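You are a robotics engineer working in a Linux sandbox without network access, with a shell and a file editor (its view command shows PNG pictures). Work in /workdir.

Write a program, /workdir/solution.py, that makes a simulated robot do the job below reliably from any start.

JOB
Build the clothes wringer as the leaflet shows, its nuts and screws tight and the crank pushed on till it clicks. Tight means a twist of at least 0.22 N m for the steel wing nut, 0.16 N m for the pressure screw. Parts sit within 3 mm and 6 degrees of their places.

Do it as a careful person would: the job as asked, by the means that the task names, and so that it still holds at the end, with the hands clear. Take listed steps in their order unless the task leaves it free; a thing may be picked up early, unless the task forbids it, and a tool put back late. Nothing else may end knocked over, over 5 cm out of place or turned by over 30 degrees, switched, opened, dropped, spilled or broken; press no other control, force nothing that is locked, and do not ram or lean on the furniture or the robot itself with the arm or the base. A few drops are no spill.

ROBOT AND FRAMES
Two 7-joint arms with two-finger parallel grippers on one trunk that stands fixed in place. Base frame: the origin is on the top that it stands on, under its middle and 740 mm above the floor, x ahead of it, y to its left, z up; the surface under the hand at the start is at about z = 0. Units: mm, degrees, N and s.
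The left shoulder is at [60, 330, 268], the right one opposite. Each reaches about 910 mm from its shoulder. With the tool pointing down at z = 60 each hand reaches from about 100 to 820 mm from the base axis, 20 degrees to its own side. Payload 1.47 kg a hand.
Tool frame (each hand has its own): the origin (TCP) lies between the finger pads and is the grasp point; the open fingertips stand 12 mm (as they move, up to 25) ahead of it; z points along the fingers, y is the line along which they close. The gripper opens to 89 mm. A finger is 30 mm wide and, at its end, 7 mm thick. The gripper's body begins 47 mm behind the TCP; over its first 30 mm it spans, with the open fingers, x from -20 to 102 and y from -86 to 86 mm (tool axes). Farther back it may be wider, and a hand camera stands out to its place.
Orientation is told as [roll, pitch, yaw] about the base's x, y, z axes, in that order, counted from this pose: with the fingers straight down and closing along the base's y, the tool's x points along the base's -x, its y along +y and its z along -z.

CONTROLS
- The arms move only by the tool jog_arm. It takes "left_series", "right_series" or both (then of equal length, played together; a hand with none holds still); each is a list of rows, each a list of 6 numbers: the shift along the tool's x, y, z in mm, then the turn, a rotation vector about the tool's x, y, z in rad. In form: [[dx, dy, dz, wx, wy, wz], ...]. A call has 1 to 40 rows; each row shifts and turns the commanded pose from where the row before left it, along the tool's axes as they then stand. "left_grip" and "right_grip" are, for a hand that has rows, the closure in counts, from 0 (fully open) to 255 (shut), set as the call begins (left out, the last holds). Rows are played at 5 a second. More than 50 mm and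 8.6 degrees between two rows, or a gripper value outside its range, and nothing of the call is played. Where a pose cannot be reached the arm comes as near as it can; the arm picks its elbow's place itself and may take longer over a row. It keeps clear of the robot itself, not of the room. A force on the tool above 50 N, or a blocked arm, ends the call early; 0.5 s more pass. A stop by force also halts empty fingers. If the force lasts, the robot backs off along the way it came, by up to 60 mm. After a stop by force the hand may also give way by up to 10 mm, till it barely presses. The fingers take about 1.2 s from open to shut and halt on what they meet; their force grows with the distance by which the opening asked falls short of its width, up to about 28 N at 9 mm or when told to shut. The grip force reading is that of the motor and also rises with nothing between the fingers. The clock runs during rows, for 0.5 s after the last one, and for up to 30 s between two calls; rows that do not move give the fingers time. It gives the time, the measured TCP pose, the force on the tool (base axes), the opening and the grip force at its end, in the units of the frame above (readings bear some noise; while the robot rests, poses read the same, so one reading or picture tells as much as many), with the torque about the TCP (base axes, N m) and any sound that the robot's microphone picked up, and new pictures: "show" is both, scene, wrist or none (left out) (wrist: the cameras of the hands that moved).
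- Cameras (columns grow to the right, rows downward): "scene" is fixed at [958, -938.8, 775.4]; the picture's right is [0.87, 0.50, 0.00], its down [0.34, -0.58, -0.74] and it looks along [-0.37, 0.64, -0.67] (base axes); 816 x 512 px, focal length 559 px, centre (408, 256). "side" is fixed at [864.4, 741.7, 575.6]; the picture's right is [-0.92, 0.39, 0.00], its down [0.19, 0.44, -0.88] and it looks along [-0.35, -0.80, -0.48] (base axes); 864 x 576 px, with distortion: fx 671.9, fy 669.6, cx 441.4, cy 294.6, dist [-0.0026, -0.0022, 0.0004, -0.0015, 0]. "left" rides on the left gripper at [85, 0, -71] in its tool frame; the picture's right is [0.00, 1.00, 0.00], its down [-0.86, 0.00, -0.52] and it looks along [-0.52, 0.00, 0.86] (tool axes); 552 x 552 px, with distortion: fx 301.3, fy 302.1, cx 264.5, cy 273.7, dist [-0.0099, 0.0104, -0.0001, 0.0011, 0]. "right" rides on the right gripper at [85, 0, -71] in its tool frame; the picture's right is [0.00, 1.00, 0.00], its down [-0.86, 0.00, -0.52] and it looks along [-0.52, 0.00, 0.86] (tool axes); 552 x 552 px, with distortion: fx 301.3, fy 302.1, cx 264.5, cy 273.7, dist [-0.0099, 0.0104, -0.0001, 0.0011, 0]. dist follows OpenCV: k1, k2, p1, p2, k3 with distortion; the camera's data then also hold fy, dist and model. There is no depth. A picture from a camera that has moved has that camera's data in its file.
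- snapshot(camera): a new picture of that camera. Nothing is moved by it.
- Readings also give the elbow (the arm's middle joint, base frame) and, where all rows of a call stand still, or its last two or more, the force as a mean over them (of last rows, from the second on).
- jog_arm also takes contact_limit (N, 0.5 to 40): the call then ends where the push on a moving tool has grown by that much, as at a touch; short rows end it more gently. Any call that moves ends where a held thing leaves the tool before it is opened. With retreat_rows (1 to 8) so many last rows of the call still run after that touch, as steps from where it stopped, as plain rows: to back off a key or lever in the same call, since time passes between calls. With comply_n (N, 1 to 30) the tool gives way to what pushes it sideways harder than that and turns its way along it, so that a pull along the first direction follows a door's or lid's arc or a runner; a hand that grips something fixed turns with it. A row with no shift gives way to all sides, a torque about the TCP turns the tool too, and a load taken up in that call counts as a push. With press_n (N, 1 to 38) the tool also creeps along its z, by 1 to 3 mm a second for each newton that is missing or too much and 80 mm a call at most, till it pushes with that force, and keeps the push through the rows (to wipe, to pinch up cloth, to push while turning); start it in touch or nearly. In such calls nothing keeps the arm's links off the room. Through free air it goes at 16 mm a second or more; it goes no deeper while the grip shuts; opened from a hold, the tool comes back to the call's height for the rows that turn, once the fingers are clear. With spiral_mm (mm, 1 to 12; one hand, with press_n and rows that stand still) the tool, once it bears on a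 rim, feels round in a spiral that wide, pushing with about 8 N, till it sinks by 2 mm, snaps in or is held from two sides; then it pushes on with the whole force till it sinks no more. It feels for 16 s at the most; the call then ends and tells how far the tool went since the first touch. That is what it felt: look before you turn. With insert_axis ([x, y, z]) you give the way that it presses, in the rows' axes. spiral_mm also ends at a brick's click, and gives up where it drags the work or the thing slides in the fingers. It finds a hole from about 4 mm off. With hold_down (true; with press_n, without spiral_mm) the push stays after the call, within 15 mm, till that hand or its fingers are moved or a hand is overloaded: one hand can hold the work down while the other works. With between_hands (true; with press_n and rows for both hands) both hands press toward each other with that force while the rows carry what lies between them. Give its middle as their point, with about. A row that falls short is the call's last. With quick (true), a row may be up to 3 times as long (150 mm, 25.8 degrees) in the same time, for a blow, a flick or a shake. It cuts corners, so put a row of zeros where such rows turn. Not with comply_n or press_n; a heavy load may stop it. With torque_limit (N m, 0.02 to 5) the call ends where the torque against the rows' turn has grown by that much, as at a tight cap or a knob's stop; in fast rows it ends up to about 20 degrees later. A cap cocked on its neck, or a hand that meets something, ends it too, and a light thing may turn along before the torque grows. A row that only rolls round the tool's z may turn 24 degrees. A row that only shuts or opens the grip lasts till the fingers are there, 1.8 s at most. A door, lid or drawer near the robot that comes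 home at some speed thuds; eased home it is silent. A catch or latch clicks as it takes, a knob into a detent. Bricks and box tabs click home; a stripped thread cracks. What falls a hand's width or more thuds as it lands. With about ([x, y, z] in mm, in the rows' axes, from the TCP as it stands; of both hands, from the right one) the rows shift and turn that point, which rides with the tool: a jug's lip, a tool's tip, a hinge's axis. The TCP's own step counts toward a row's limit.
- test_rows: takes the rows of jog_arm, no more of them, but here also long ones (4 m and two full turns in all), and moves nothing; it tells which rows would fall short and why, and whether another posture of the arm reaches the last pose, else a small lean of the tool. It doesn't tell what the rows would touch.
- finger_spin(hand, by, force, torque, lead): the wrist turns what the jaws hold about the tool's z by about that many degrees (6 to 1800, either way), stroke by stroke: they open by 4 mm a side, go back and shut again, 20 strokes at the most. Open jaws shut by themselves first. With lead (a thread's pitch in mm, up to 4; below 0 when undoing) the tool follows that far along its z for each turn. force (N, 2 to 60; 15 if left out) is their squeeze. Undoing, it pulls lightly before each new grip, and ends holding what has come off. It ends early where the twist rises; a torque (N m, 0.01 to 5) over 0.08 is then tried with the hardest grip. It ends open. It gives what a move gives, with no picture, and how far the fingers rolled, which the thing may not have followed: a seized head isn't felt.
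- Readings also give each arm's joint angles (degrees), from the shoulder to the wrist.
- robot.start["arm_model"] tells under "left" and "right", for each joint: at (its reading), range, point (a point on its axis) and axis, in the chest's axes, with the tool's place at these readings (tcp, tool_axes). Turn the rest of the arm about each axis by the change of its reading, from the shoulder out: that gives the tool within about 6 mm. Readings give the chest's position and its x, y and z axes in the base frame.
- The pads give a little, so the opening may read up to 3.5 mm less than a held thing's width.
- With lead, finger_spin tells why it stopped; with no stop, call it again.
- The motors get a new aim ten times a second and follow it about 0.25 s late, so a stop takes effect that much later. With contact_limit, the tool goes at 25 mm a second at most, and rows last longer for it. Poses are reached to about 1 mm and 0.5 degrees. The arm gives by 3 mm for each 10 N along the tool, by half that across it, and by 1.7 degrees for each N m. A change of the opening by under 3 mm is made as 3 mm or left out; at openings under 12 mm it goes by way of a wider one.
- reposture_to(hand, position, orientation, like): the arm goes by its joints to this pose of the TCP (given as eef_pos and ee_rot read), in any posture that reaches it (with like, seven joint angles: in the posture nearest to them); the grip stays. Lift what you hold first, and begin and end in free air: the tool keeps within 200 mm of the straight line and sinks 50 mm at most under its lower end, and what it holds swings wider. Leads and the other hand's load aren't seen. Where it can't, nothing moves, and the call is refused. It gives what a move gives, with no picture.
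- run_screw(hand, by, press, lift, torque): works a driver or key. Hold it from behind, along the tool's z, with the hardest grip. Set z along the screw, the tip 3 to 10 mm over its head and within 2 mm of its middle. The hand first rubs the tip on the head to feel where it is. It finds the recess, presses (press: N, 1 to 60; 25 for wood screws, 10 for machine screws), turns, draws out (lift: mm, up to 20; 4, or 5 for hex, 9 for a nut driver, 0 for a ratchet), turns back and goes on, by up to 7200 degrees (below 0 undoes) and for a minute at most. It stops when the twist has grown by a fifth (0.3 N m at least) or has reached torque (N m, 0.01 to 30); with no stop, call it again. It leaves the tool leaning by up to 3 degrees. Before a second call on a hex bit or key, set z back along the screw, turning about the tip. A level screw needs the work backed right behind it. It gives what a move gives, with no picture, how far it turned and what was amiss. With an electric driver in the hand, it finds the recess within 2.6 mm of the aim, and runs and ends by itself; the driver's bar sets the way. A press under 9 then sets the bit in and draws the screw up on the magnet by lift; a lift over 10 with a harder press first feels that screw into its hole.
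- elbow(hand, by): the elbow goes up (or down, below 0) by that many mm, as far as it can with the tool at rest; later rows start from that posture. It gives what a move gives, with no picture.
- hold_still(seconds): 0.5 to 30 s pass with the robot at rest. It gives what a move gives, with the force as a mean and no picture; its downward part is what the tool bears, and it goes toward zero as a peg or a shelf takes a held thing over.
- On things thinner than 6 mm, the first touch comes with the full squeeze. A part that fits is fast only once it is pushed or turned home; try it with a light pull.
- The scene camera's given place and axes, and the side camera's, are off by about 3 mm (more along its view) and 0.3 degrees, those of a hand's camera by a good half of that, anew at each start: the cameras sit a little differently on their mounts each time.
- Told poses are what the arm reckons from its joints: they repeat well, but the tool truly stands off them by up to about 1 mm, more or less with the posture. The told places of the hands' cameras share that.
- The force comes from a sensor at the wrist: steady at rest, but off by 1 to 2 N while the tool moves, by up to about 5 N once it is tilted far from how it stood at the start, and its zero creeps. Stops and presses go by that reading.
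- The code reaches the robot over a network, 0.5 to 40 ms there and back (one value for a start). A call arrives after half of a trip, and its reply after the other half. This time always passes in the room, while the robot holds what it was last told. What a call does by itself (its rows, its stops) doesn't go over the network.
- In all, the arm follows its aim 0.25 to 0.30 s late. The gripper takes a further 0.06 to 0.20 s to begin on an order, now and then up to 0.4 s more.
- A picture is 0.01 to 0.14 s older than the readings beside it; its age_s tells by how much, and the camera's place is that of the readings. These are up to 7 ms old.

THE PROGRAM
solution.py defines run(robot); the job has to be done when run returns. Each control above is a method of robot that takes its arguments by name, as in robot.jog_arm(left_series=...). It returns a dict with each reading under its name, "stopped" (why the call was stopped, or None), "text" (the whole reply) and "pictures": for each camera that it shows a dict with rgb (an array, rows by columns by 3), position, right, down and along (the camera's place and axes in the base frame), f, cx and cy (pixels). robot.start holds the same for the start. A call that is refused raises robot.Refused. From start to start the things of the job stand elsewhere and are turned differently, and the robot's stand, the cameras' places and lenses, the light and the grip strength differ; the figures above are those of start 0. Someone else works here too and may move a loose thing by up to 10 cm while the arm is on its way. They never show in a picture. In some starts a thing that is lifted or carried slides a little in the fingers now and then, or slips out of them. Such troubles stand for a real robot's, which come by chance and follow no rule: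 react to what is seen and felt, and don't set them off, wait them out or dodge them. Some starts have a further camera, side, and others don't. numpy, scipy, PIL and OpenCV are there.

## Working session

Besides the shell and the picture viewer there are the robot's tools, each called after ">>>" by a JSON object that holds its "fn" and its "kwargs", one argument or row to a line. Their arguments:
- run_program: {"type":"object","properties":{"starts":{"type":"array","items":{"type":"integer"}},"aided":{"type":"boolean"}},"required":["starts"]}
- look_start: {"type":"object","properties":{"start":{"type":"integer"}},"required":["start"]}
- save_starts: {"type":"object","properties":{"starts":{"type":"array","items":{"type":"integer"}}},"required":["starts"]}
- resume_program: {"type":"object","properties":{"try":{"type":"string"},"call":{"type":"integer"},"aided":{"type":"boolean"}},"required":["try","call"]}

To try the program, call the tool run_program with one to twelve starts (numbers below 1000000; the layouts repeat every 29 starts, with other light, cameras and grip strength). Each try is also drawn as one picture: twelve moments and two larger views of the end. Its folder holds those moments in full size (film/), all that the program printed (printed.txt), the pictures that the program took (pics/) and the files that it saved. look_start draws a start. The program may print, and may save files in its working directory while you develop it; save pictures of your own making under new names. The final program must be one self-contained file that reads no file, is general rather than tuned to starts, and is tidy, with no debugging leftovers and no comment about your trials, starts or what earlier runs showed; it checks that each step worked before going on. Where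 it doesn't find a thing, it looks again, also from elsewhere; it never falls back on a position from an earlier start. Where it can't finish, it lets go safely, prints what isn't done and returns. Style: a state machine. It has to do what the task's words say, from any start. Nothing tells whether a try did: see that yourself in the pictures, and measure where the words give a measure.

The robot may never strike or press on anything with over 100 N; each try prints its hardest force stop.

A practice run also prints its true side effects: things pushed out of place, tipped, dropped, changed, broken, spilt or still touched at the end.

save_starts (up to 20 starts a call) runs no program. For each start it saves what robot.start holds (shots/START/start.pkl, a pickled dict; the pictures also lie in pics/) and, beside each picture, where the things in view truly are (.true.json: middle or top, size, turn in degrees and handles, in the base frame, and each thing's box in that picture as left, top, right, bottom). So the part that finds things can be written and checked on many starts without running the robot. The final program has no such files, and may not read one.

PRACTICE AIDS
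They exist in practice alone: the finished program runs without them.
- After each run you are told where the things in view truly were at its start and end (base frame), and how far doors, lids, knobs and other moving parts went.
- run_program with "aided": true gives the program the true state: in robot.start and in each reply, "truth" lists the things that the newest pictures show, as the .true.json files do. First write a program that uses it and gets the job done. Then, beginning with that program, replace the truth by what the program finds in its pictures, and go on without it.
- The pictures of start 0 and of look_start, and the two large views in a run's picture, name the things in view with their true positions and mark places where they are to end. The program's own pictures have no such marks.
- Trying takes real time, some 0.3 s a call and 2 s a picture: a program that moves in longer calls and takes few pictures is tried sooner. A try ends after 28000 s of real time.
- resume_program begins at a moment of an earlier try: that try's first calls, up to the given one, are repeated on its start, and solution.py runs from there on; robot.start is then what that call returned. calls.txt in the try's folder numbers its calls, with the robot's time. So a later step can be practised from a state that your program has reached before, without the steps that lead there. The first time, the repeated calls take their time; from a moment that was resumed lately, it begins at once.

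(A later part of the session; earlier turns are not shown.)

```bash
cd /workdir; cat > tab.py <<'E'
import json,glob,pickle,collections
import numpy as np
rows=collections.defaultdict(list)
for s in range(30):
    seen={}
    for f in glob.glob(f'shots/{s}/pics/*.true.json'):
        for t in json.load(open(f))['things']:
            seen[(t['name'],tuple(t['centre']))]=t
    d=pickle.load(open(f'shots/{s}/start.pkl','rb'))
    print(s,d['left_eef_pos'],d['left_ee_rot'],d['right_eef_pos'],d['right_ee_rot'],d['chest position'],np.round(d['pictures']['scene']['position']),len(seen), round(d['pictures']['left']['f']),round(d['pictures']['right']['f']),d['pictures']['left']['rgb'].shape)
    for t in seen.values(): rows[t['name']].append((s,t))
for n,l in rows.items():
    print(n, set(tuple(t['size']) for s,t in l), set(k for s,t in l for k in t))
    print('  '+' | '.join(f"{s}:{t['centre'][0]:.0f},{t['centre'][1]:.0f},{t['centre'][2]:.0f} y{t['yaw']:.0f} t{t['tilt']}" for s,t in l))
E
python3 tab.py
```

```text
0 [463.3, 12.5, 335.5] [0.0, 0.1, 0.1] [403.1, -498.2, 339.5] [0.0, 0.0, 0.0] [-0.2, 0.0, 267.9] [ 958. -939.  775.] 16 301 301 (552, 552, 3)
1 [462.7, 17.7, 298.6] [0.0, -0.1, 0.0] [446.5, -450.8, 305.3] [0.0, -0.1, 0.0] [0.0, 0.2, 268.1] [1164.  493.  713.] 16 301 301 (552, 552, 3)
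2 [461.6, -33.1, 254.2] [0.0, 0.0, 0.0] [355.7, -414.7, 323.9] [-0.1, 0.0, 0.1] [-0.1, 0.0, 268.0] [  853. -1032.   670.] 16 301 301 (552, 552, 3)
3 [391.2, -22.7, 368.4] [0.0, 0.0, 0.0] [334.3, -463.9, 367.8] [0.1, 0.0, -0.1] [0.1, 0.0, 267.8] [1106. -829.  786.] 16 301 301 (552, 552, 3)
4 [391.3, -14.0, 367.9] [0.0, 0.0, 0.0] [282.0, -410.5, 307.4] [0.2, 0.0, 0.1] [-0.0, -0.1, 268.1] [1212.  737.  894.] 16 301 301 (552, 552, 3)
5 [462.4, -4.9, 298.1] [0.0, 0.0, 0.0] [446.3, -451.8, 314.8] [0.0, -0.1, 0.0] [0.1, -0.0, 268.0] [1094. -830.  812.] 16 301 301 (552, 552, 3)
6 [391.3, -21.0, 371.0] [0.0, 0.0, 0.0] [376.7, -412.9, 314.4] [0.0, 0.0, 0.0] [-0.1, 0.0, 267.9] [1130.  473.  728.] 16 301 301 (552, 552, 3)
7 [317.7, 42.1, 384.6] [0.0, 0.0, -0.1] [372.7, -382.3, 304.0] [0.0, 0.1, 0.0] [-0.1, 0.0, 267.9] [ 952.  735. 1191.] 16 301 301 (552, 552, 3)
8 [387.3, 58.6, 283.5] [0.0, 0.0, 0.0] [438.5, -222.2, 349.6] [0.0, 0.0, 0.0] [0.0, 0.1, 268.0] [853. 653. 901.] 16 301 301 (552, 552, 3)
9 [462.5, 2.5, 352.2] [0.0, 0.0, 0.0] [430.9, -478.6, 335.0] [0.0, 0.0, 0.0] [0.2, -0.1, 267.9] [970. 398. 855.] 16 301 301 (552, 552, 3)
10 [384.6, -70.8, 336.6] [0.0, 0.0, -0.1] [420.8, -493.9, 356.5] [0.0, -0.1, 0.0] [-0.0, 0.1, 267.9] [1025. -982.  700.] 16 301 301 (552, 552, 3)
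11 [319.4, -28.5, 371.0] [0.0, 0.0, 0.0] [398.5, -499.9, 302.6] [0.1, 0.2, 0.0] [-0.0, -0.2, 268.1] [1036.  171. 1007.] 16 301 301 (552, 552, 3)
12 [501.4, 4.7, 330.9] [0.0, 0.0, 0.0] [402.5, -498.7, 336.0] [0.0, 0.0, 0.0] [-0.1, -0.2, 268.0] [862. 586. 732.] 16 301 301 (552, 552, 3)
13 [462.8, -10.2, 275.5] [0.0, 0.0, 0.0] [431.6, -507.3, 372.2] [0.0, 0.0, 0.0] [0.2, -0.2, 267.9] [ 738. -831.  935.] 16 301 301 (552, 552, 3)
14 [315.7, -54.7, 381.0] [0.0, 0.0, 0.0] [367.7, -524.7, 306.9] [0.0, -0.1, 0.0] [-0.1, 0.2, 268.1] [1164.  415.  816.] 16 301 301 (552, 552, 3)
15 [388.5, -48.1, 324.2] [0.0, 0.0, 0.0] [371.0, -520.7, 385.2] [0.0, 0.0, 0.0] [-0.1, 0.0, 268.1] [ 960. -794.  929.] 16 301 301 (552, 552, 3)
16 [317.1, -47.6, 374.3] [0.1, 0.0, 0.1] [549.6, -330.3, 357.2] [0.0, 0.0, 0.0] [-0.0, -0.1, 268.1] [ 995. -698.  980.] 16 301 301 (552, 552, 3)
17 [390.6, -30.5, 333.3] [0.0, 0.0, 0.1] [352.5, -456.7, 352.5] [0.1, 0.0, 0.2] [0.1, -0.0, 268.0] [970. 497. 733.] 16 301 301 (552, 552, 3)
18 [462.7, -11.9, 339.1] [0.0, 0.1, 0.1] [353.7, -454.7, 382.8] [0.1, 0.0, 0.0] [-0.0, -0.0, 268.1] [1245. -860. 1160.] 16 301 301 (552, 552, 3)
19 [462.4, -18.0, 350.5] [0.0, 0.0, 0.0] [349.2, -537.1, 337.0] [0.0, 0.1, -0.1] [-0.0, 0.1, 268.1] [1046. -914.  743.] 16 301 301 (552, 552, 3)
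20 [388.9, -46.0, 277.4] [0.0, 0.0, 0.0] [438.1, -468.9, 297.7] [0.0, 0.0, 0.0] [0.0, -0.2, 267.9] [1063.  238.  958.] 16 301 301 (552, 552, 3)
21 [462.9, -0.6, 277.8] [0.0, 0.0, 0.0] [417.3, -473.7, 364.7] [0.0, 0.0, 0.0] [0.1, -0.0, 268.0] [994. 494. 780.] 16 301 301 (552, 552, 3)
22 [462.3, -20.9, 329.4] [0.0, 0.0, 0.0] [376.1, -518.4, 345.9] [0.1, 0.0, 0.1] [-0.1, 0.0, 267.9] [1283. -818. 1138.] 16 301 301 (552, 552, 3)
23 [391.2, -26.2, 369.1] [0.0, 0.0, 0.1] [454.4, -487.2, 380.6] [0.0, -0.1, -0.1] [-0.1, -0.1, 267.8] [957. 601. 734.] 16 301 301 (552, 552, 3)
24 [463.2, 12.5, 313.9] [0.0, -0.1, 0.0] [393.5, -384.4, 332.0] [0.0, 0.0, 0.0] [-0.1, 0.0, 267.9] [ 962. -771.  890.] 16 301 301 (552, 552, 3)
25 [388.7, -50.6, 332.8] [-0.1, 0.0, 0.1] [340.4, -461.4, 346.4] [0.0, 0.1, 0.0] [0.1, -0.0, 267.9] [1067. -976. 1159.] 16 301 301 (552, 552, 3)
26 [389.5, -39.4, 292.3] [0.0, 0.0, 0.0] [549.5, -329.8, 292.3] [-0.1, -0.1, 0.0] [-0.1, 0.0, 267.9] [904. 407. 894.] 16 301 301 (552, 552, 3)
27 [389.1, -43.2, 317.8] [-0.1, 0.0, -0.1] [381.7, -514.8, 291.0] [0.0, 0.0, 0.0] [-0.1, 0.1, 268.1] [962. 502. 773.] 16 301 301 (552, 552, 3)
28 [389.1, -44.4, 310.4] [0.0, 0.0, 0.0] [345.5, -408.1, 351.8] [0.1, -0.1, 0.0] [-0.1, -0.0, 268.1] [1114. -864.  808.] 16 301 301 (552, 552, 3)
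29 [319.6, -26.3, 384.3] [0.0, 0.0, 0.0] [382.9, -457.8, 346.1] [0.0, 0.0, 0.0] [-0.1, -0.0, 268.1] [1058. -915.  732.] 16 301 301 (552, 552, 3)
wringer frame {(280.0, 150.0, 208.0)} {'size', 'tilt', 'yaw', 'centre', 'box', 'foot_top_z', 'name'}
  0:462,-173,104 y94 t0 | 1:446,-176,104 y87 t0 | 2:447,-210,104 y91 t0 | 3:453,-207,104 y89 t0 | 4:466,-228,104 y91 t0 | 5:450,-200,104 y88 t0 | 6:450,-214,104 y81 t0 | 7:455,-113,104 y92 t0 | 8:441,-11,104 y87 t0 | 9:444,-219,104 y90 t0 | 10:444,-209,104 y88 t0 | 11:452,-205,104 y82 t0 | 12:442,-217,104 y93 t0 | 13:452,-219,104 y92 t0 | 14:467,-199,104 y92 t0 | 15:458,-202,104 y-82 t0 | 16:467,-212,104 y92 t0 | 17:445,-213,104 y94 t0 | 18:462,-197,104 y93 t0 | 19:451,-224,104 y90 t0 | 20:441,-224,104 y94 t0 | 21:446,-211,104 y86 t0 | 22:454,-201,104 y83 t0 | 23:441,-157,104 y-91 t0 | 24:442,-161,104 y96 t0 | 25:456,-201,104 y93 t0 | 26:472,-199,104 y88 t0 | 27:462,-220,104 y90 t0 | 28:448,-216,104 y89 t0 | 29:462,-173,104 y94 t0
drip pan {(208.0, 50.0, 20.0)} {'size', 'tilt', 'yaw', 'centre', 'box', 'foot_top_z', 'name'}
  0:535,45,14 y-178 t0 | 1:525,43,14 y-180 t0 | 2:527,15,14 y-175 t0 | 3:493,25,14 y174 t0 | 4:523,7,14 y177 t0 | 5:521,3,14 y-178 t0 | 6:551,12,14 y-176 t0 | 7:525,104,14 y180 t0 | 8:520,204,14 y-179 t0 | 9:535,-3,14 y180 t0 | 10:516,6,14 y-179 t0 | 11:550,18,14 y-174 t0 | 12:551,8,14 y-175 t0 | 13:516,8,14 y174 t0 | 14:525,4,14 y180 t0 | 15:525,4,14 y180 t0 | 16:533,-6,14 y-179 t0 | 17:546,2,14 y-177 t0 | 18:507,5,14 y179 t0 | 19:525,4,14 y180 t0 | 20:517,-4,14 y-179 t0 | 21:510,12,14 y179 t0 | 22:525,4,14 y-180 t0 | 23:537,40,14 y-180 t0 | 24:552,59,14 y-179 t0 | 25:545,5,14 y-179 t0 | 26:542,16,14 y-176 t0 | 27:514,4,14 y178 t0 | 28:521,-5,14 y-179 t0 | 29:535,45,14 y-178 t0
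plain roller {(40.0, 40.0, 272.0)} {'size', 'tilt', 'yaw', 'centre', 'box', 'foot_top_z', 'name'}
  0:525,-376,24 y90 t90 | 1:531,-377,24 y90 t90 | 2:536,-424,24 y86 t90 | 3:524,-427,24 y95 t90 | 4:518,-434,24 y94 t90 | 5:539,-425,24 y86 t90 | 6:516,-434,24 y93 t90 | 7:551,-329,24 y89 t90 | 8:530,-228,24 y95 t90 | 9:536,-416,24 y91 t90 | 10:536,-433,24 y86 t90 | 11:525,-426,24 y90 t90 | 12:525,-426,24 y90 t90 | 13:544,-426,24 y88 t90 | 14:525,-426,24 y90 t90 | 15:490,-444,24 y100 t90 | 16:518,-442,24 y97 t90 | 17:495,-429,24 y94 t90 | 18:532,-436,24 y89 t90 | 19:523,-441,24 y88 t90 | 20:547,-429,24 y91 t90 | 21:533,-423,24 y87 t90 | 22:528,-415,24 y89 t90 | 23:523,-379,24 y86 t90 | 24:509,-388,24 y98 t90 | 25:513,-433,24 y91 t90 | 26:535,-424,24 y85 t90 | 27:519,-435,24 y90 t90 | 28:525,-426,24 y90 t90 | 29:525,-376,24 y90 t90
crank roller {(40.0, 40.0, 299.0)} {'size', 'tilt', 'yaw', 'centre', 'box', 'foot_top_z', 'name'}
  0:525,-448,24 y90 t90 | 1:531,-449,24 y90 t90 | 2:531,-496,24 y86 t90 | 3:530,-499,24 y95 t90 | 4:523,-506,24 y94 t90 | 5:535,-495,24 y86 t90 | 6:519,-506,24 y93 t90 | 7:550,-401,24 y89 t90 | 8:536,-300,24 y95 t90 | 9:536,-488,24 y91 t90 | 10:531,-505,24 y86 t90 | 11:525,-498,24 y90 t90 | 12:525,-496,24 y90 t90 | 13:541,-498,24 y88 t90 | 14:525,-497,24 y90 t90 | 15:502,-515,24 y100 t90 | 16:527,-513,24 y97 t90 | 17:500,-501,24 y94 t90 | 18:530,-508,24 y89 t90 | 19:520,-513,24 y88 t90 | 20:548,-501,24 y91 t90 | 21:529,-495,24 y87 t90 | 22:528,-487,24 y89 t90 | 23:518,-451,24 y86 t90 | 24:519,-459,24 y98 t90 | 25:513,-505,24 y91 t90 | 26:529,-496,24 y85 t90 | 27:518,-506,24 y90 t90 | 28:525,-497,24 y90 t90 | 29:525,-448,24 y90 t90
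brass bearing {(33.0, 38.0, 20.0)} {'size', 'tilt', 'yaw', 'centre', 'box', 'foot_top_z', 'name'}
  0:640,-515,14 y90 t0 | 0:565,-515,14 y90 t0 | 1:646,-518,14 y90 t0 | 1:571,-518,14 y90 t0 | 2:642,-572,14 y86 t0 | 2:567,-567,14 y86 t0 | 3:651,-557,14 y95 t0 | 3:576,-564,14 y95 t0 | 4:660,-559,14 y-118 t0 | 4:568,-572,14 y94 t0 | 5:645,-571,14 y86 t0 | 5:554,-588,14 y-80 t0 | 6:638,-569,14 y93 t0 | 6:563,-572,14 y93 t0 | 7:664,-471,14 y89 t0 | 7:604,-464,14 y172 t0 | 8:656,-359,14 y95 t0 | 8:581,-365,14 y95 t0 | 9:652,-555,14 y91 t0 | 9:577,-556,14 y91 t0 | 10:645,-622,14 y154 t0 | 10:567,-576,14 y86 t0 | 11:640,-565,14 y90 t0 | 11:565,-565,14 y90 t0 | 12:648,-558,14 y93 t0 | 12:565,-565,14 y90 t0 | 13:654,-570,14 y88 t0 | 13:579,-568,14 y88 t0 | 14:640,-565,14 y90 t0 | 14:543,-556,14 y57 t0 | 15:627,-564,14 y100 t0 | 15:553,-576,14 y100 t0 | 16:650,-567,14 y97 t0 | 16:576,-576,14 y97 t0 | 17:620,-560,14 y94 t0 | 17:545,-566,14 y94 t0 | 18:636,-574,14 y137 t0 | 18:569,-578,14 y89 t0 | 19:632,-586,14 y88 t0 | 19:557,-583,14 y88 t0 | 20:664,-569,14 y91 t0 | 20:589,-569,14 y91 t0 | 21:640,-569,14 y87 t0 | 21:565,-564,14 y87 t0 | 22:642,-557,14 y89 t0 | 22:578,-544,14 y-69 t0 | 23:628,-527,14 y86 t0 | 23:538,-519,14 y-89 t0 | 24:643,-511,14 y98 t0 | 24:569,-521,14 y98 t0 | 25:629,-572,14 y91 t0 | 25:554,-573,14 y91 t0 | 26:622,-576,14 y-2 t0 | 26:563,-568,14 y85 t0 | 27:633,-575,14 y90 t0 | 27:558,-575,14 y90 t0 | 28:640,-565,14 y90 t0 | 28:565,-565,14 y90 t0 | 29:640,-515,14 y90 t0 | 29:565,-515,14 y90 t0
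saddle block {(33.0, 38.0, 28.0)} {'size', 'tilt', 'yaw', 'centre', 'box', 'foot_top_z', 'name'}
  0:508,-512,18 y-130 t0 | 0:387,-511,18 y114 t0 | 1:513,-510,18 y-95 t0 | 1:455,-521,18 y8 t0 | 2:487,-561,18 y86 t0 | 2:394,-546,18 y-164 t0 | 3:497,-571,18 y95 t0 | 3:422,-577,18 y95 t0 | 4:488,-577,18 y94 t0 | 4:414,-583,18 y94 t0 | 5:642,-636,18 y159 t0 | 5:416,-557,18 y86 t0 | 6:483,-576,18 y93 t0 | 6:408,-580,18 y93 t0 | 7:509,-469,18 y89 t0 | 7:409,-457,18 y-19 t0 | 8:501,-372,18 y95 t0 | 8:427,-378,18 y95 t0 | 9:497,-557,18 y91 t0 | 9:422,-557,18 y91 t0 | 10:484,-596,18 y81 t0 | 10:412,-566,18 y86 t0 | 11:485,-565,18 y90 t0 | 11:410,-565,18 y90 t0 | 12:504,-549,18 y-96 t0 | 12:399,-570,18 y-99 t0 | 13:517,-555,18 y15 t0 | 13:424,-563,18 y88 t0 | 14:485,-565,18 y90 t0 | 14:410,-565,18 y90 t0 | 15:474,-589,18 y100 t0 | 15:400,-602,18 y100 t0 | 16:510,-582,18 y117 t0 | 16:422,-596,18 y97 t0 | 17:466,-572,18 y94 t0 | 17:391,-577,18 y94 t0 | 18:510,-574,18 y-5 t0 | 18:414,-574,18 y89 t0 | 19:477,-580,18 y88 t0 | 19:402,-577,18 y88 t0 | 20:519,-563,18 y-13 t0 | 20:434,-571,18 y91 t0 | 21:485,-559,18 y87 t0 | 21:410,-555,18 y87 t0 | 22:487,-556,18 y89 t0 | 22:412,-555,18 y89 t0 | 23:473,-516,18 y86 t0 | 23:399,-511,18 y86 t0 | 24:471,-529,18 y-14 t0 | 24:391,-555,18 y-73 t0 | 25:474,-574,18 y91 t0 | 25:399,-575,18 y91 t0 | 26:466,-550,18 y-31 t0 | 26:409,-555,18 y85 t0 | 27:464,-570,18 y-80 t0 | 27:403,-574,18 y90 t0 | 28:485,-565,18 y90 t0 | 28:410,-565,18 y90 t0 | 29:508,-512,18 y-130 t0 | 29:387,-511,18 y114 t0
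coil spring {(18.0, 18.0, 24.0)} {'size', 'tilt', 'yaw', 'centre', 'box', 'foot_top_z', 'name'}
  0:605,-167,16 y88 t0 | 0:665,-169,16 y88 t0 | 1:603,-165,16 y93 t0 | 1:663,-163,16 y93 t0 | 2:594,-204,16 y92 t0 | 2:654,-201,16 y92 t0 | 3:604,-195,16 y94 t0 | 3:664,-191,16 y94 t0 | 4:600,-208,16 y90 t0 | 4:660,-208,16 y90 t0 | 5:600,-208,16 y90 t0 | 5:660,-208,16 y90 t0 | 6:612,-206,16 y86 t0 | 6:672,-210,16 y86 t0 | 7:599,-110,16 y93 t0 | 7:659,-107,16 y93 t0 | 8:607,-10,16 y91 t0 | 8:667,-9,16 y91 t0 | 9:600,-208,16 y90 t0 | 9:660,-208,16 y90 t0 | 10:600,-208,16 y90 t0 | 10:660,-208,16 y90 t0 | 11:621,-219,16 y92 t0 | 11:680,-217,16 y92 t0 | 12:616,-215,16 y92 t0 | 12:675,-213,16 y92 t0 | 13:600,-208,16 y90 t0 | 13:660,-208,16 y90 t0 | 14:613,-202,16 y93 t0 | 14:673,-199,16 y93 t0 | 15:610,-204,16 y90 t0 | 15:670,-205,16 y90 t0 | 16:610,-216,16 y95 t0 | 16:670,-211,16 y95 t0 | 17:600,-208,16 y90 t0 | 17:660,-208,16 y90 t0 | 18:599,-204,16 y88 t0 | 18:659,-206,16 y88 t0 | 19:609,-201,16 y85 t0 | 19:669,-206,16 y85 t0 | 20:609,-208,16 y88 t0 | 20:669,-210,16 y88 t0 | 21:600,-208,16 y90 t0 | 21:660,-208,16 y90 t0 | 22:599,-203,16 y90 t0 | 22:659,-203,16 y90 t0 | 23:611,-159,16 y89 t0 | 23:671,-160,16 y89 t0 | 24:613,-150,16 y89 t0 | 24:673,-151,16 y89 t0 | 25:601,-200,16 y86 t0 | 25:661,-204,16 y86 t0 | 26:600,-208,16 y90 t0 | 26:660,-208,16 y90 t0 | 27:597,-217,16 y88 t0 | 27:657,-219,16 y88 t0 | 28:618,-217,16 y93 t0 | 28:678,-214,16 y93 t0 | 29:605,-167,16 y88 t0 | 29:665,-169,16 y88 t0
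feed board {(260.0, 44.0, 12.0)} {'size', 'tilt', 'yaw', 'centre', 'box', 'foot_top_z', 'name'}
  0:553,-598,21 y12 t2 | 0:569,269,22 y178 t0 | 1:531,-583,20 y-180 t0 | 1:592,248,19 y0 t4 | 2:523,-629,20 y176 t0 | 2:507,225,20 y-175 t0 | 3:542,-632,20 y-175 t0 | 3:535,228,20 y177 t0 | 4:533,-639,20 y-176 t0 | 4:533,217,20 y177 t0 | 5:466,-658,22 y-9 t0 | 5:540,251,21 y17 t15 | 6:526,-639,20 y-177 t0 | 6:484,245,22 y168 t8 | 7:549,-535,20 y179 t0 | 7:585,332,22 y167 t0 | 8:512,-464,22 y-14 t0 | 8:516,415,20 y-179 t0 | 9:538,-621,20 y-179 t0 | 9:536,208,20 y180 t0 | 10:466,-663,22 y176 t0 | 10:512,217,20 y-179 t0 | 11:509,-652,22 y165 t2 | 11:527,228,20 y-174 t0 | 12:466,-664,22 y-9 t0 | 12:530,218,20 y-175 t0 | 13:537,-632,20 y178 t0 | 13:538,218,20 y174 t0 | 14:548,-655,22 y164 t2 | 14:470,250,20 y-8 t21 | 15:524,-647,20 y-170 t0 | 15:480,226,22 y0 t0 | 16:544,-646,20 y-173 t0 | 16:530,205,20 y-179 t0 | 17:510,-634,20 y-176 t0 | 17:536,213,20 y-177 t0 | 18:528,-642,20 y179 t0 | 18:512,216,20 y179 t0 | 19:515,-647,20 y178 t0 | 19:505,235,22 y10 t3 | 20:607,-622,19 y1 t4 | 20:512,207,20 y-179 t0 | 21:557,-643,21 y164 t2 | 21:512,223,20 y179 t0 | 22:526,-621,20 y179 t0 | 22:573,233,22 y175 t0 | 23:509,-584,20 y176 t0 | 23:537,251,20 y-180 t0 | 24:538,-591,20 y-172 t0 | 24:549,270,20 y-179 t0 | 25:515,-638,20 y-179 t0 | 25:541,216,20 y-179 t0 | 26:480,-643,22 y169 t0 | 26:529,226,20 y-176 t0 | 27:536,-648,21 y170 t2 | 27:519,215,20 y178 t0 | 28:566,-661,22 y-19 t2 | 28:516,206,20 y-179 t0 | 29:553,-598,21 y12 t2 | 29:569,269,22 y178 t0
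pressure bar {(260.0, 32.0, 12.0)} {'size', 'tilt', 'yaw', 'centre', 'box', 'foot_top_z', 'name'}
  0:532,114,20 y-178 t0 | 1:525,112,20 y-180 t0 | 2:521,84,20 y-175 t0 | 3:529,87,20 y177 t0 | 4:526,76,20 y177 t0 | 5:518,72,20 y-178 t0 | 6:546,81,20 y-176 t0 | 7:525,173,20 y180 t0 | 8:519,273,20 y-179 t0 | 9:535,66,20 y180 t0 | 10:514,75,20 y-179 t0 | 11:543,87,20 y-174 t0 | 12:544,77,20 y-175 t0 | 13:523,76,20 y174 t0 | 14:525,73,20 y180 t0 | 15:525,73,20 y180 t0 | 16:583,60,18 y0 t4 | 17:543,71,20 y-177 t0 | 18:509,74,20 y179 t0 | 19:525,73,20 y-180 t0 | 20:500,61,20 y-175 t0 | 21:510,81,20 y179 t0 | 22:525,73,20 y180 t0 | 23:537,109,20 y-180 t0 | 24:551,128,20 y-179 t0 | 25:543,74,20 y-179 t0 | 26:538,84,20 y-176 t0 | 27:516,73,20 y178 t0 | 28:519,64,20 y-179 t0 | 29:532,114,20 y-178 t0
top beam {(260.0, 54.0, 16.0)} {'size', 'tilt', 'yaw', 'centre', 'box', 'foot_top_z', 'name'}
  0:530,183,22 y-178 t0 | 1:525,181,22 y-180 t0 | 2:514,153,22 y-175 t0 | 3:532,155,22 y177 t0 | 4:529,145,22 y177 t0 | 5:516,141,22 y-178 t0 | 6:542,150,22 y-176 t0 | 7:525,242,22 y180 t0 | 8:517,342,22 y-179 t0 | 9:536,135,22 y180 t0 | 10:513,144,22 y-179 t0 | 11:535,155,22 y-174 t0 | 12:537,145,22 y-175 t0 | 13:531,145,22 y174 t0 | 14:468,133,21 y-178 t4 | 15:525,142,22 y180 t0 | 16:572,132,23 y6 t0 | 17:540,140,22 y-177 t0 | 18:510,143,22 y179 t0 | 19:525,142,22 y-180 t0 | 20:514,134,22 y-179 t0 | 21:511,150,22 y179 t0 | 22:525,142,22 y180 t0 | 23:485,176,20 y2 t4 | 24:550,197,22 y-179 t0 | 25:542,143,22 y-179 t0 | 26:534,153,22 y-176 t0 | 27:517,142,22 y178 t0 | 28:518,133,22 y-179 t0 | 29:530,183,22 y-178 t0
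steel wing nut {(36.0, 16.0, 20.0)} {'size', 'tilt', 'yaw', 'centre', 'box', 'foot_top_z', 'name'}
  0:661,-281,14 y88 t0 | 1:668,-274,14 y93 t0 | 2:658,-313,14 y92 t0 | 3:671,-303,14 y94 t0 | 4:660,-320,14 y90 t0 | 5:660,-320,14 y90 t0 | 6:664,-322,14 y86 t0 | 7:664,-219,14 y93 t0 | 8:669,-121,14 y91 t0 | 9:660,-320,14 y90 t0 | 10:660,-320,14 y90 t0 | 11:685,-329,14 y92 t0 | 12:680,-324,14 y92 t0 | 13:660,-320,14 y90 t0 | 14:679,-311,14 y93 t0 | 15:670,-317,14 y90 t0 | 16:679,-322,14 y95 t0 | 17:660,-320,14 y90 t0 | 18:656,-317,14 y88 t0 | 19:660,-318,14 y85 t0 | 20:665,-322,14 y88 t0 | 21:660,-320,14 y90 t0 | 22:659,-315,14 y90 t0 | 23:669,-272,14 y89 t0 | 24:671,-263,14 y89 t0 | 25:653,-316,14 y86 t0 | 26:660,-320,14 y90 t0 | 27:653,-331,14 y88 t0 | 28:683,-326,14 y93 t0 | 29:661,-281,14 y88 t0
pressure screw {(36.0, 16.0, 51.0)} {'size', 'tilt', 'yaw', 'centre', 'box', 'foot_top_z', 'name'}
  0:603,-279,29 y88 t0 | 1:610,-277,29 y93 t0 | 2:600,-315,29 y92 t0 | 3:613,-306,29 y94 t0 | 4:602,-320,29 y90 t0 | 5:602,-320,29 y90 t0 | 6:606,-318,29 y86 t0 | 7:606,-222,29 y93 t0 | 8:611,-122,29 y91 t0 | 9:602,-320,29 y90 t0 | 10:602,-320,29 y90 t0 | 11:627,-331,29 y92 t0 | 12:622,-327,29 y92 t0 | 13:602,-320,29 y90 t0 | 14:621,-314,29 y93 t0 | 15:612,-317,29 y90 t0 | 16:621,-327,29 y95 t0 | 17:602,-320,29 y90 t0 | 18:598,-316,29 y88 t0 | 19:602,-313,29 y85 t0 | 20:607,-320,29 y88 t0 | 21:602,-320,29 y90 t0 | 22:601,-315,29 y90 t0 | 23:611,-271,29 y89 t0 | 24:613,-262,29 y89 t0 | 25:595,-312,29 y86 t0 | 26:602,-320,29 y90 t0 | 27:595,-329,29 y88 t0 | 28:625,-328,29 y93 t0 | 29:603,-279,29 y88 t0
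```

```bash
mkdir -p /workdir/dev; cd /workdir; cat > dev/ex_base.py <<'E'
import numpy as np, pickle, time, os, sys
from scipy.spatial.transform import Rotation as Rot
R0=np.diag([-1.,1,-1])
def rpy(r,p,y): return Rot.from_euler('xyz',[r,p,y],degrees=True).as_matrix()@R0
def torpy(R): return Rot.from_matrix(R@R0).as_euler('xyz',degrees=True)
def Rz(a): return Rot.from_euler('z',a,degrees=True).as_matrix()
def Ry(a): return Rot.from_euler('y',a,degrees=True).as_matrix()
def Rx(a): return Rot.from_euler('x',a,degrees=True).as_matrix()
class B:
    def __init__(s,robot):
        s.r=robot; s.last=robot.start; s.n=0; s.shots=[]
    def pose(s,h): return np.array(s.last[h+'_eef_pos'],float), rpy(*s.last[h+'_ee_rot'])
    def rows(s,p0,R0_,p1,R1,step=45,ang=8):
        rv=Rot.from_matrix(R0_.T@R1).as_rotvec()
        n=int(max(1,np.ceil(np.linalg.norm(p1-p0)/step),np.ceil(np.degrees(np.linalg.norm(rv))/ang)))
        out=[];R=R0_;dR=Rot.from_rotvec(rv/n).as_matrix()
        for i in range(n):
            out.append([*map(float,R.T@(p1-p0)/n),*map(float,rv/n)]);R=R@dR
        return out
    def go(s,h,p,R=None,grip=None,step=45,ang=8,**k):
        p0,Ra=s.pose(h); p=np.array(p,float)
        if R is None: R=Ra
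        rows=s.rows(p0,Ra,p,R,step,ang)
        if grip is not None: k[h+'_grip']=grip
        for i in range(0,len(rows),40):
            s.last=s.r.jog_arm(**{h+'_series':rows[i:i+40]},**k)
            if s.last['stopped']: break
        q,Rq=s.pose(h)
        print(h,'go',np.round(p,1),np.round(torpy(R),1),'err',np.round(q-p,1),round(np.degrees(np.linalg.norm(Rot.from_matrix(Rq.T@R).as_rotvec())),2),'stop',s.last['stopped'],'J',s.last[h+'_joint angles'],'F',s.last[h+'_ft_force'],'w',s.last[h+'_grip_width'],'t',s.last['t'])
        return s.last
    def snap(s,h,tag=''):
        s.last=s.r.snapshot(camera=h)
        pic=s.last['pictures'][h]
        s.shots.append(dict(tag=tag,cam=h,pic=pic,read={k:v for k,v in s.last.items() if k!='pictures'}))
        return pic
    def view(s,h,target,dist,yaw,tilt,tag=''):
        # camera looks at target; tilt = angle of view from straight down, toward heading yaw
        R=Rz(yaw)@Ry(31.0-tilt)@R0
        along=R@np.array([-0.515,0,0.857])
        cam=np.array(target,float)-dist*along
        s.go(h,cam-R@np.array([85,0,-71.]),R)
        return s.snap(h,tag)
    def save(s,name='shots.pkl'):
        pickle.dump(s.shots,open(name,'wb'))
E
cat > dev/ex1.py <<'E'
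def run(robot):
    print(os.getcwd(), os.listdir('.'), sys.version, os.path.exists('/workdir/dev'), os.cpu_count())
    print([a for a in dir(robot) if not a.startswith('_')])
    b=B(robot)
    print(robot.start.get('truth'))
    b.go('right',[403,-560,380])
    b.go('left',[480,60,380],rpy(0,0,-90))
    b.go('left',[480,60,380],rpy(0,0,-170))
    print(b.last['text'])
    b.snap('left')
    print(b.last['text'])
    b.view('left',[270,60,130],330,180,55)
    b.save()
E
cat dev/ex_base.py dev/ex1.py > solution.py
```

```text
(no output)
```

>>> {"fn": "run_program", "kwargs": {
  "starts": [0],
  "aided": true
}}

```text
start 0: the program crashed; ended at 7 s after 4 calls; force stops 0; side effects: wringer leaflet is still touched; picture: runs/003_start0/film.png
truly, at the start (base frame, mm): wringer frame middle [462.0, -173.0, 104.0], turned 94.0 degrees; drip pan middle [535.0, 45.0, 14.0], turned -178.0 degrees; plain roller middle [525.0, -376.0, 24.0], turned 90.0 degrees; crank roller middle [525.0, -448.0, 24.0], turned 90.0 degrees; brass bearing middle [640.0, -515.0, 14.0], turned 90.0 degrees; saddle block middle [508.0, -512.0, 18.0], turned -130.0 degrees; coil spring middle [605.0, -167.0, 16.0], turned 88.0 degrees; feed board middle [553.0, -598.0, 21.0], turned 12.0 degrees; brass bearing middle [565.0, -515.0, 14.0], turned 90.0 degrees; saddle block middle [387.0, -511.0, 18.0], turned 114.0 degrees; coil spring middle [665.0, -169.0, 16.0], turned 88.0 degrees; feed board middle [569.0, 269.0, 22.0], turned 178.0 degrees; pressure bar middle [532.0, 114.0, 20.0], turned -178.0 degrees; top beam middle [530.0, 183.0, 22.0], turned -178.0 degrees; steel wing nut middle [661.0, -281.0, 14.0], turned 88.0 degrees; pressure screw middle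 [603.0, -279.0, 29.0], turned 88.0 degrees
truly, at the end (base frame, mm): wringer frame middle [462.0, -173.0, 104.0], turned 94.0 degrees; drip pan middle [535.0, 45.0, 14.0], turned -178.0 degrees; plain roller middle [525.0, -376.0, 24.0], turned 90.0 degrees; crank roller middle [525.0, -448.0, 24.0], turned 90.0 degrees; brass bearing middle [640.0, -515.0, 14.0], turned 90.0 degrees; saddle block middle [508.0, -512.0, 18.0], turned -130.0 degrees; coil spring middle [605.0, -167.0, 16.0], turned 88.0 degrees; feed board middle [553.0, -598.0, 21.0], turned 12.0 degrees; brass bearing middle [565.0, -515.0, 14.0], turned 90.0 degrees; saddle block middle [387.0, -511.0, 18.0], turned 114.0 degrees; coil spring middle [665.0, -169.0, 16.0], turned 88.0 degrees; feed board middle [569.0, 269.0, 22.0], turned 178.0 degrees; pressure bar middle [532.0, 114.0, 20.0], turned -178.0 degrees; top beam middle [530.0, 183.0, 22.0], turned -178.0 degrees; steel wing nut middle [661.0, -281.0, 14.0], turned 88.0 degrees; pressure screw middle [603.0, -279.0, 29.0], turned 88.0 degrees
.   0. -90.] err [ -6.3 -12.8  -7.9] 23.1 stop stopped in row 11 (left hand): the arm was blocked (upper arm on something outside); the commanded pose is now the measured one J [-23.6, 58.1, 113.8, 82.1, -58.7, 114.3, -174.7] F [0.2, 0.1, -0.2] w 88.8 t 6.0
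left go [480.  60. 380.] [   0.    0. -170.] err [ -6.7 -11.8  -4.9] 102.5 stop stopped in row 2 (left hand): the arm was blocked (upper arm on something outside); the commanded pose is now the measured one J [-23.0, 59.0, 115.1, 82.0, -60.3, 115.6, -174.7] F [0.5, 0.4, 0.1] w 88.8 t 7.1
t: 7.1
left_eef_pos: [473.3, 48.2, 375.1]
left_ee_rot: [0.9, 0.0, -67.5]
left_ft_force: [0.5, 0.4, 0.1]
left_wrist_torque: [-0.06, 0.07, -0.01]
left_grip_width: 88.8
left_grip_force: 0.1
left_joint angles: [-23.0, 59.0, 115.1, 82.0, -60.3, 115.6, -174.7]
left_elbow: [298.9, 380.0, 438.0]
left hand out of reach, approached as far as the arm can: row 2 (row 2: joint 7 at its end (1 is at the shoulder); short by 1.0 mm and 8.0 degrees)
right_eef_pos: [403.2, -559.7, 379.9]
right_ee_rot: [0.0, 0.0, 0.0]
right_ft_force: [-0.2, 0.0, 0.1]
right_wrist_torque: [0.0, -0.03, 0.0]
right_grip_width: 88.8
right_grip_force: 0.1
right_joint angles: [-70.5, -14.2, 31.1, 104.5, 7.3, 87.8, 139.6]
right_elbow: [75.9, -294.0, 562.9]
left joints allow a turn about the tool's z of: [0.0, -360.0]
the left upper arm leant on something, up to 56 N
chest position: [-0.3, -0.1, 267.9]
chest axes: [[1.0, 0.0, 0.0004], [0.0, 1.0, 0.0005], [-0.0004, -0.0005, 1.0]]
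hardest press of base, trunk or arm so far: 54 N
stops so far: 2
stopped in row 2 (left hand): the arm was blocked (upper arm on something outside); the commanded pose is now the measured one
taken
Traceback (most recent call last):
  File "solution.py", line 56, in run
    b.view('left',[270,60,130],330,180,55)
    ~~~~~~^^^^^^^^^^^^^^^^^^^^^^^^^^^^^^^^
  File "solution.py", line 41, in view
    s.go(h,cam-R@np.array([85,0,-71.]),R)
    ~~~~^^^^^^^^^^^^^^^^^^^^^^^^^^^^^^^^^
  File "solution.py", line 21, in go
    p0,Ra=s.pose(h); p=np.array(p,float)
          ~~~~~~^^^
  File "solution.py", line 12, in pose
    def pose(s,h): return np.array(s.last[h+'_eef_pos'],float), rpy(*s.last[h+'_ee_rot'])
                                   ~~~~~~^^^^^^^^^^^^^^
KeyError: 'left_eef_pos'
```

```bash
cd /workdir; ls -R runs/003_start0; head -c 1500 runs/003_start0/printed.txt; cat runs/003_start0/calls.txt
```

```text
runs/003_start0:
calls.txt
film
film.png
pics
printed.txt
solution.py

runs/003_start0/film:
00_0s.png
01_0s.png
02_0s.png
03_6s.png
04_6s.png
05_6s.png
06_6s.png
07_6s.png
08_6s.png
09_7s.png
10_7s.png
11_7s.png

runs/003_start0/pics:
000_left.json
000_left.png
000_right.json
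000_right.png
000_scene.json
000_scene.png
000_side.json
000_side.png
005_left.json
005_left.png
/workdir/runs/003_start0 ['.link', 'solution.py', 'printed.txt', 'pics'] 3.13.15 (main, Aug  5 2026, 12:25:43) [GCC 15.3.0] True 2
['Refused', 'start']
[{'name': 'wringer frame', 'centre': [462.0, -173.0, 104.0], 'size': [280.0, 150.0, 208.0], 'yaw': 94.0, 'tilt': 0, 'foot_top_z': [0.0, 208.0]}, {'name': 'drip pan', 'centre': [535.0, 45.0, 14.0], 'size': [208.0, 50.0, 20.0], 'yaw': -178.0, 'tilt': 0, 'foot_top_z': [4.0, 24.0]}, {'name': 'plain roller', 'centre': [525.0, -376.0, 24.0], 'size': [40.0, 40.0, 272.0], 'yaw': 90.0, 'tilt': 90, 'foot_top_z': [3.0, 45.0]}, {'name': 'crank roller', 'centre': [525.0, -448.0, 24.0], 'size': [40.0, 40.0, 299.0], 'yaw': 90.0, 'tilt': 90, 'foot_top_z': [3.0, 45.0]}, {'name': 'brass bearing', 'centre': [640.0, -515.0, 14.0], 'size': [33.0, 38.0, 20.0], 'yaw': 90.0, 'tilt': 0, 'foot_top_z': [4.0, 24.0]}, {'name': 'saddle block', 'centre': [508.0, -512.0, 18.0], 'size': [33.0, 38.0, 28.0], 'yaw': -130.0, 'tilt': 0, 'foot_top_z': [4.0, 32.0]}, {'name': 'coil spring', 'centre': [605.0, -167.0, 16.0], 'size': [18.0, 18.0, 24.0], 'yaw': 88.0, 'tilt': 0, 'foot_top_z': [4.0, 28.0]}, {'name': 'feed board', 'centre': [553.0, -598.0, 21.0], 'size': [260.0, 44.0, 12.0], 'yaw': 12.0, 'tilt': 2, 'foot_top_z': [13.0, 29.0]}, {'name': 'brass bearing', 'centre': [565.0, -515.0, 14.0], 'size': [33.0, 38.0, 20.0], 'yaw': 90.0, 'tilt': 0, 'foot_top_z': [4.0, 24.0]}, {'name': 'saddle block', 'centre': [387.0, -511.0, 18.0], 'size': [33.0, 38.0, 28.0], 'yaw': 111 1.9 s jog_arm
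2 6.0 s jog_arm
3 7.1 s jog_arm
4 7.2 s snapshot
```

View /workdir/runs/003_start0/film.png

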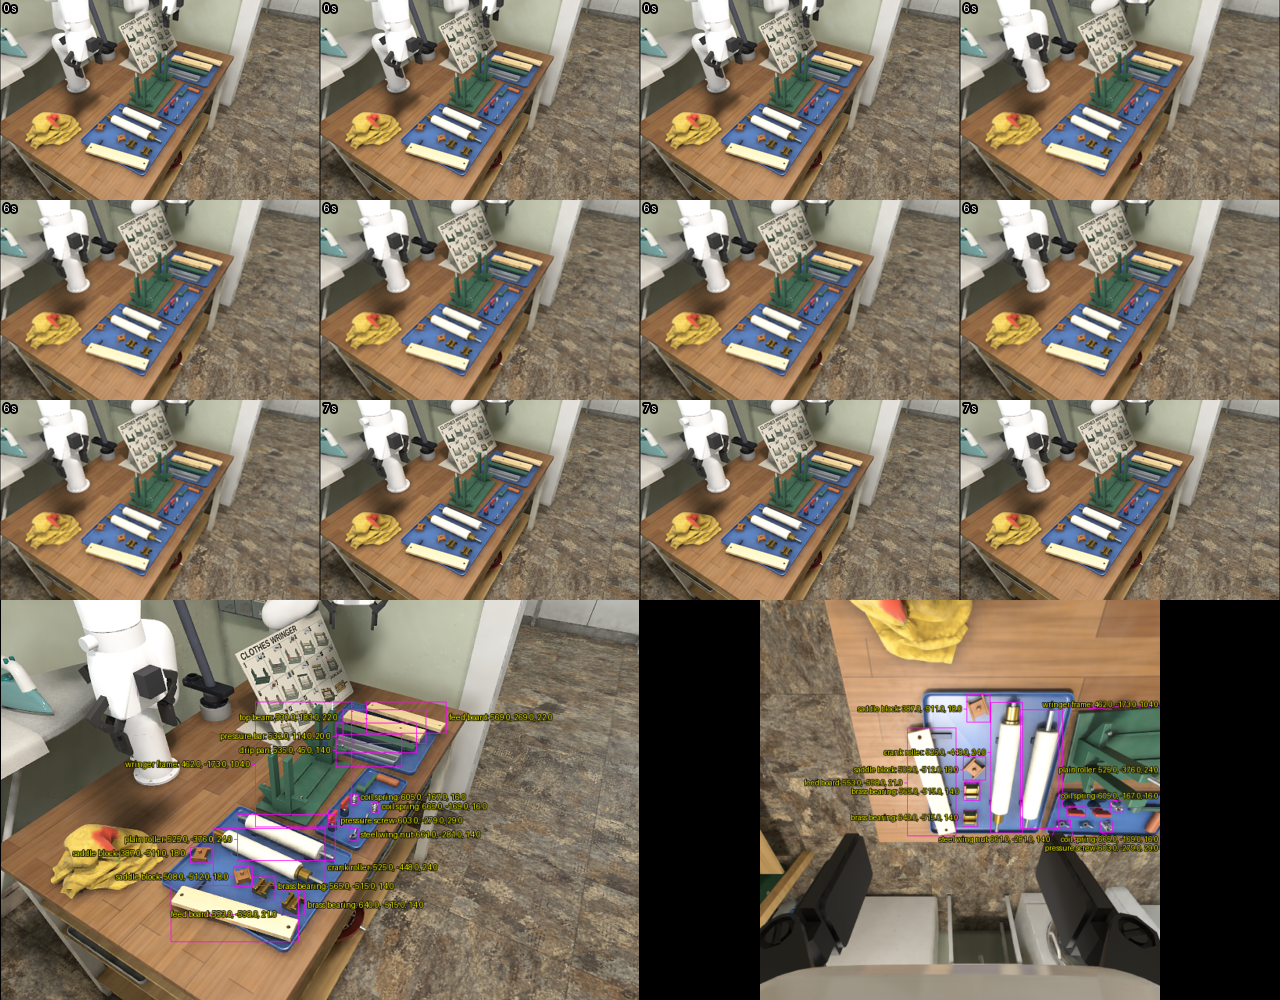

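```bash
cd /workdir; cat > dev/tools.py <<'E'
import numpy as np, json, cv2, pickle
from PIL import Image
def loadpic(path):
    d=json.load(open(path+'.json')); d={k:(np.array(v,float) if isinstance(v,list) else v) for k,v in d.items()}
    d['rgb']=np.array(Image.open(path+'.png').convert('RGB')); return d
def K(p): return np.array([[p['f'],0,p['cx']],[0,p.get('fy',p['f']),p['cy']],[0,0,1.]])
def RR(p): return np.array([p['right'],p['down'],p['along']])
def ray(p,uv):
    u=cv2.undistortPoints(np.array([[uv]],float),K(p),np.array(p.get('dist',np.zeros(5)),float))[0,0]
    d=RR(p).T@np.array([u[0],u[1],1]); return d/np.linalg.norm(d)
def proj(p,X):
    X=np.array(X,float).reshape(-1,3); c=(X-p['position'])@RR(p).T
    return cv2.projectPoints(c,np.zeros(3),np.zeros(3),K(p),np.array(p.get('dist',np.zeros(5)),float))[0][:,0]
def tri(*obs):
    A=np.zeros((3,3));b=np.zeros(3)
    for p,uv in obs:
        d=ray(p,uv);M=np.eye(3)-np.outer(d,d);A+=M;b+=M@p['position']
    X=np.linalg.solve(A,b)
    return np.round(X,1),[round(float(np.linalg.norm(proj(p,X)[0]-uv)),1) for p,uv in obs]
def onz(p,uv,z):
    d=ray(p,uv); return p['position']+d*(z-p['position'][2])/d[2]
def montage(ims,cols,path,scale=1):
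    ims=[cv2.resize(i,None,fx=scale,fy=scale,interpolation=cv2.INTER_CUBIC if scale>=1 else cv2.INTER_AREA) for i in ims]
    H=max(i.shape[0] for i in ims);W=max(i.shape[1] for i in ims)
    rows=(len(ims)+cols-1)//cols
    m=np.zeros((H*rows,W*cols,3),np.uint8)
    for k,i in enumerate(ims): m[(k//cols)*H:(k//cols)*H+i.shape[0],(k%cols)*W:(k%cols)*W+i.shape[1]]=i
    Image.fromarray(m).save(path)
E
cd dev; python3 -c "
from tools import *
a=loadpic('../shots/0/pics/000_scene');b=loadpic('../shots/0/pics/000_side')
print(tri((a,(302,65)),(b,(658,157))))
print(onz(b,(559,321),0),onz(b,(739,498),0),onz(a,(355,177),0),onz(a,(453,122),0))
for s in (1,2,8):
  b=loadpic(f'../shots/{s}/pics/000_side'); print(b['position'])
montage([loadpic(f'../shots/{s}/pics/000_scene')['rgb'] for s in (7,8,15,16)],2,'../pics/m.png')
"
```

```text
(array([172.9, -39.2, 266.7]), [0.9, 1.2])
[309.4663188  -57.13651902   0.        ] [330.03156254 361.8695147    0.        ] [279.26438227 -21.501749     0.        ] [365.13116322 338.86803475   0.        ]
[1058.7 -977.7  576.9]
[1064.8  593.4  555.6]
[1227.4  731.8  436.4]
```

View /workdir/pics/m.png

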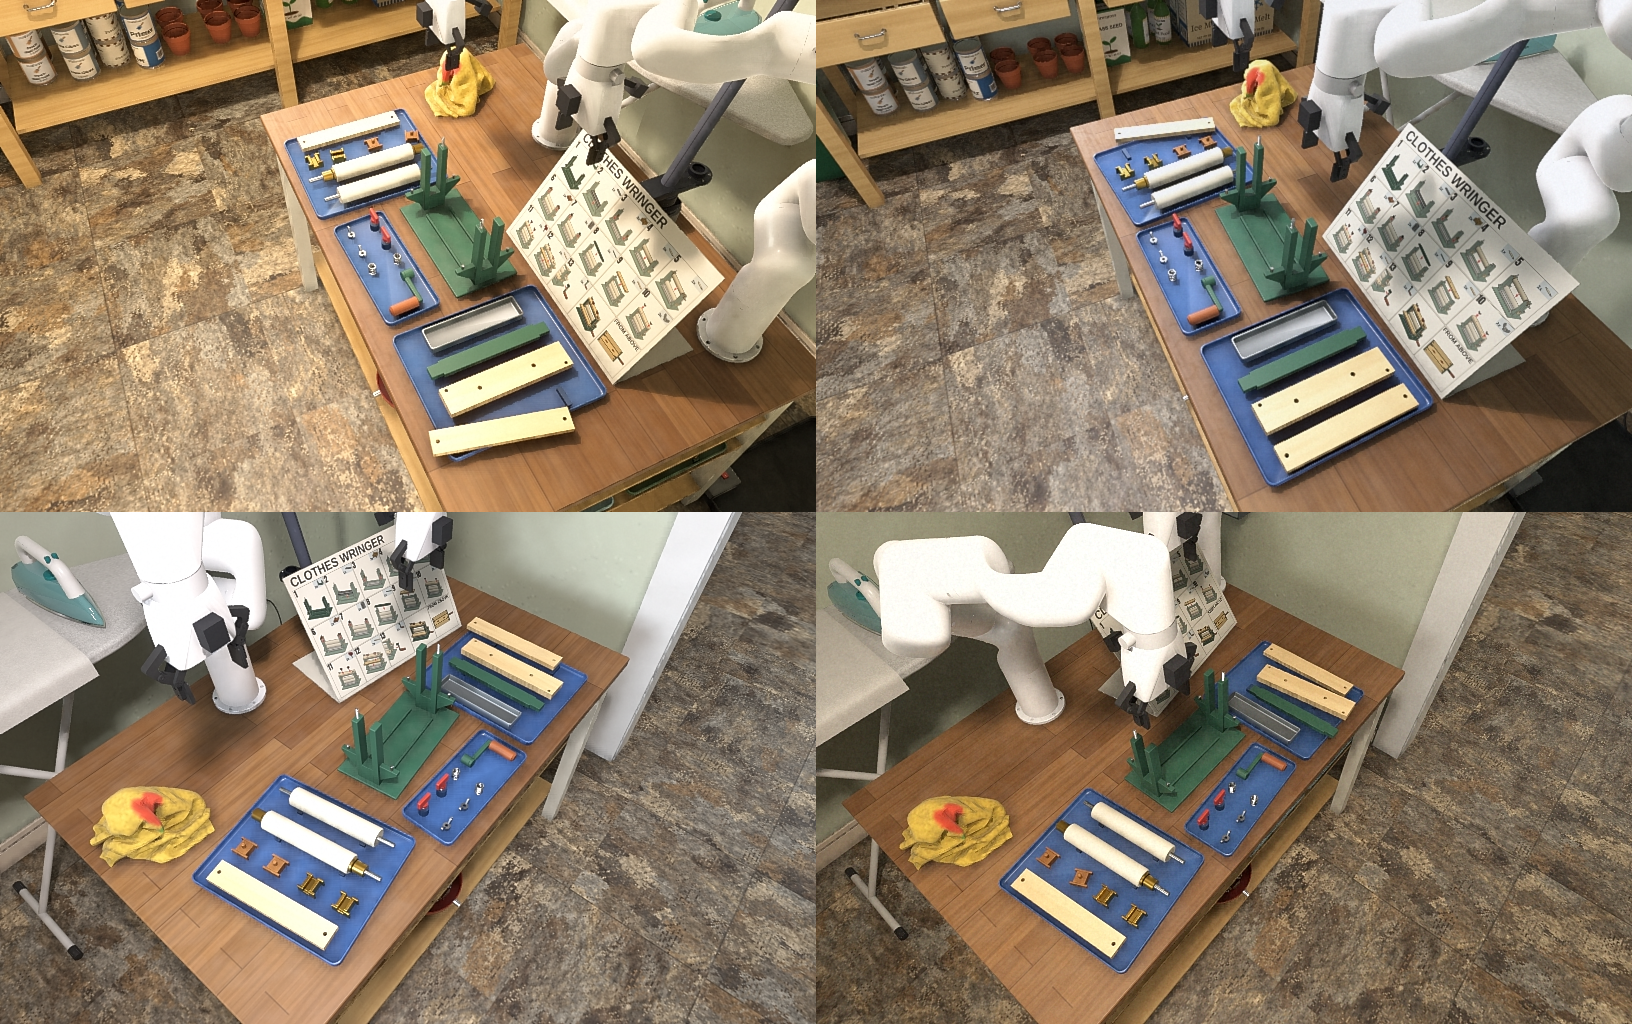

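```bash
cd /workdir; sed -i 's/        s.last=s.r.snapshot(camera=h)\n//' dev/ex_base.py; python3 - <<'E'
s=open('/workdir/dev/ex_base.py').read()
s=s.replace("s.last=s.r.snapshot(camera=h)\n        pic=s.last['pictures'][h]","rep=s.r.snapshot(camera=h)\n        pic=rep['pictures'][h]")
s=s.replace("if k!='pictures'}))","if k!='pictures'},truth=rep.get('truth')))")
open('/workdir/dev/ex_base.py','w').write(s)
E
cat > dev/ex1.py <<'E'
def run(robot):
    b=B(robot)
    b.go('right',[403,-560,380])
    b.go('left',[480,160,330],rpy(0,0,90))
    b.go('left',[480,160,330],rpy(0,0,179))
    b.go('left',[480,160,330],rpy(0,0,183))
    b.view('left',[245,155,135],330,183,55)
    for (x,z,tilt) in ((208,200,58),(245,130,52),(285,55,42)):
        for y in (20,105,200,290):
            if z<100 and y<50: y=60
            b.view('left',[x+(y-155)*0.05,y,z],175,183,tilt)
        b.go('left',[440,200,260])
    b.save()
E
cat dev/ex_base.py dev/ex1.py > solution.py
```

```text
(no output)
```

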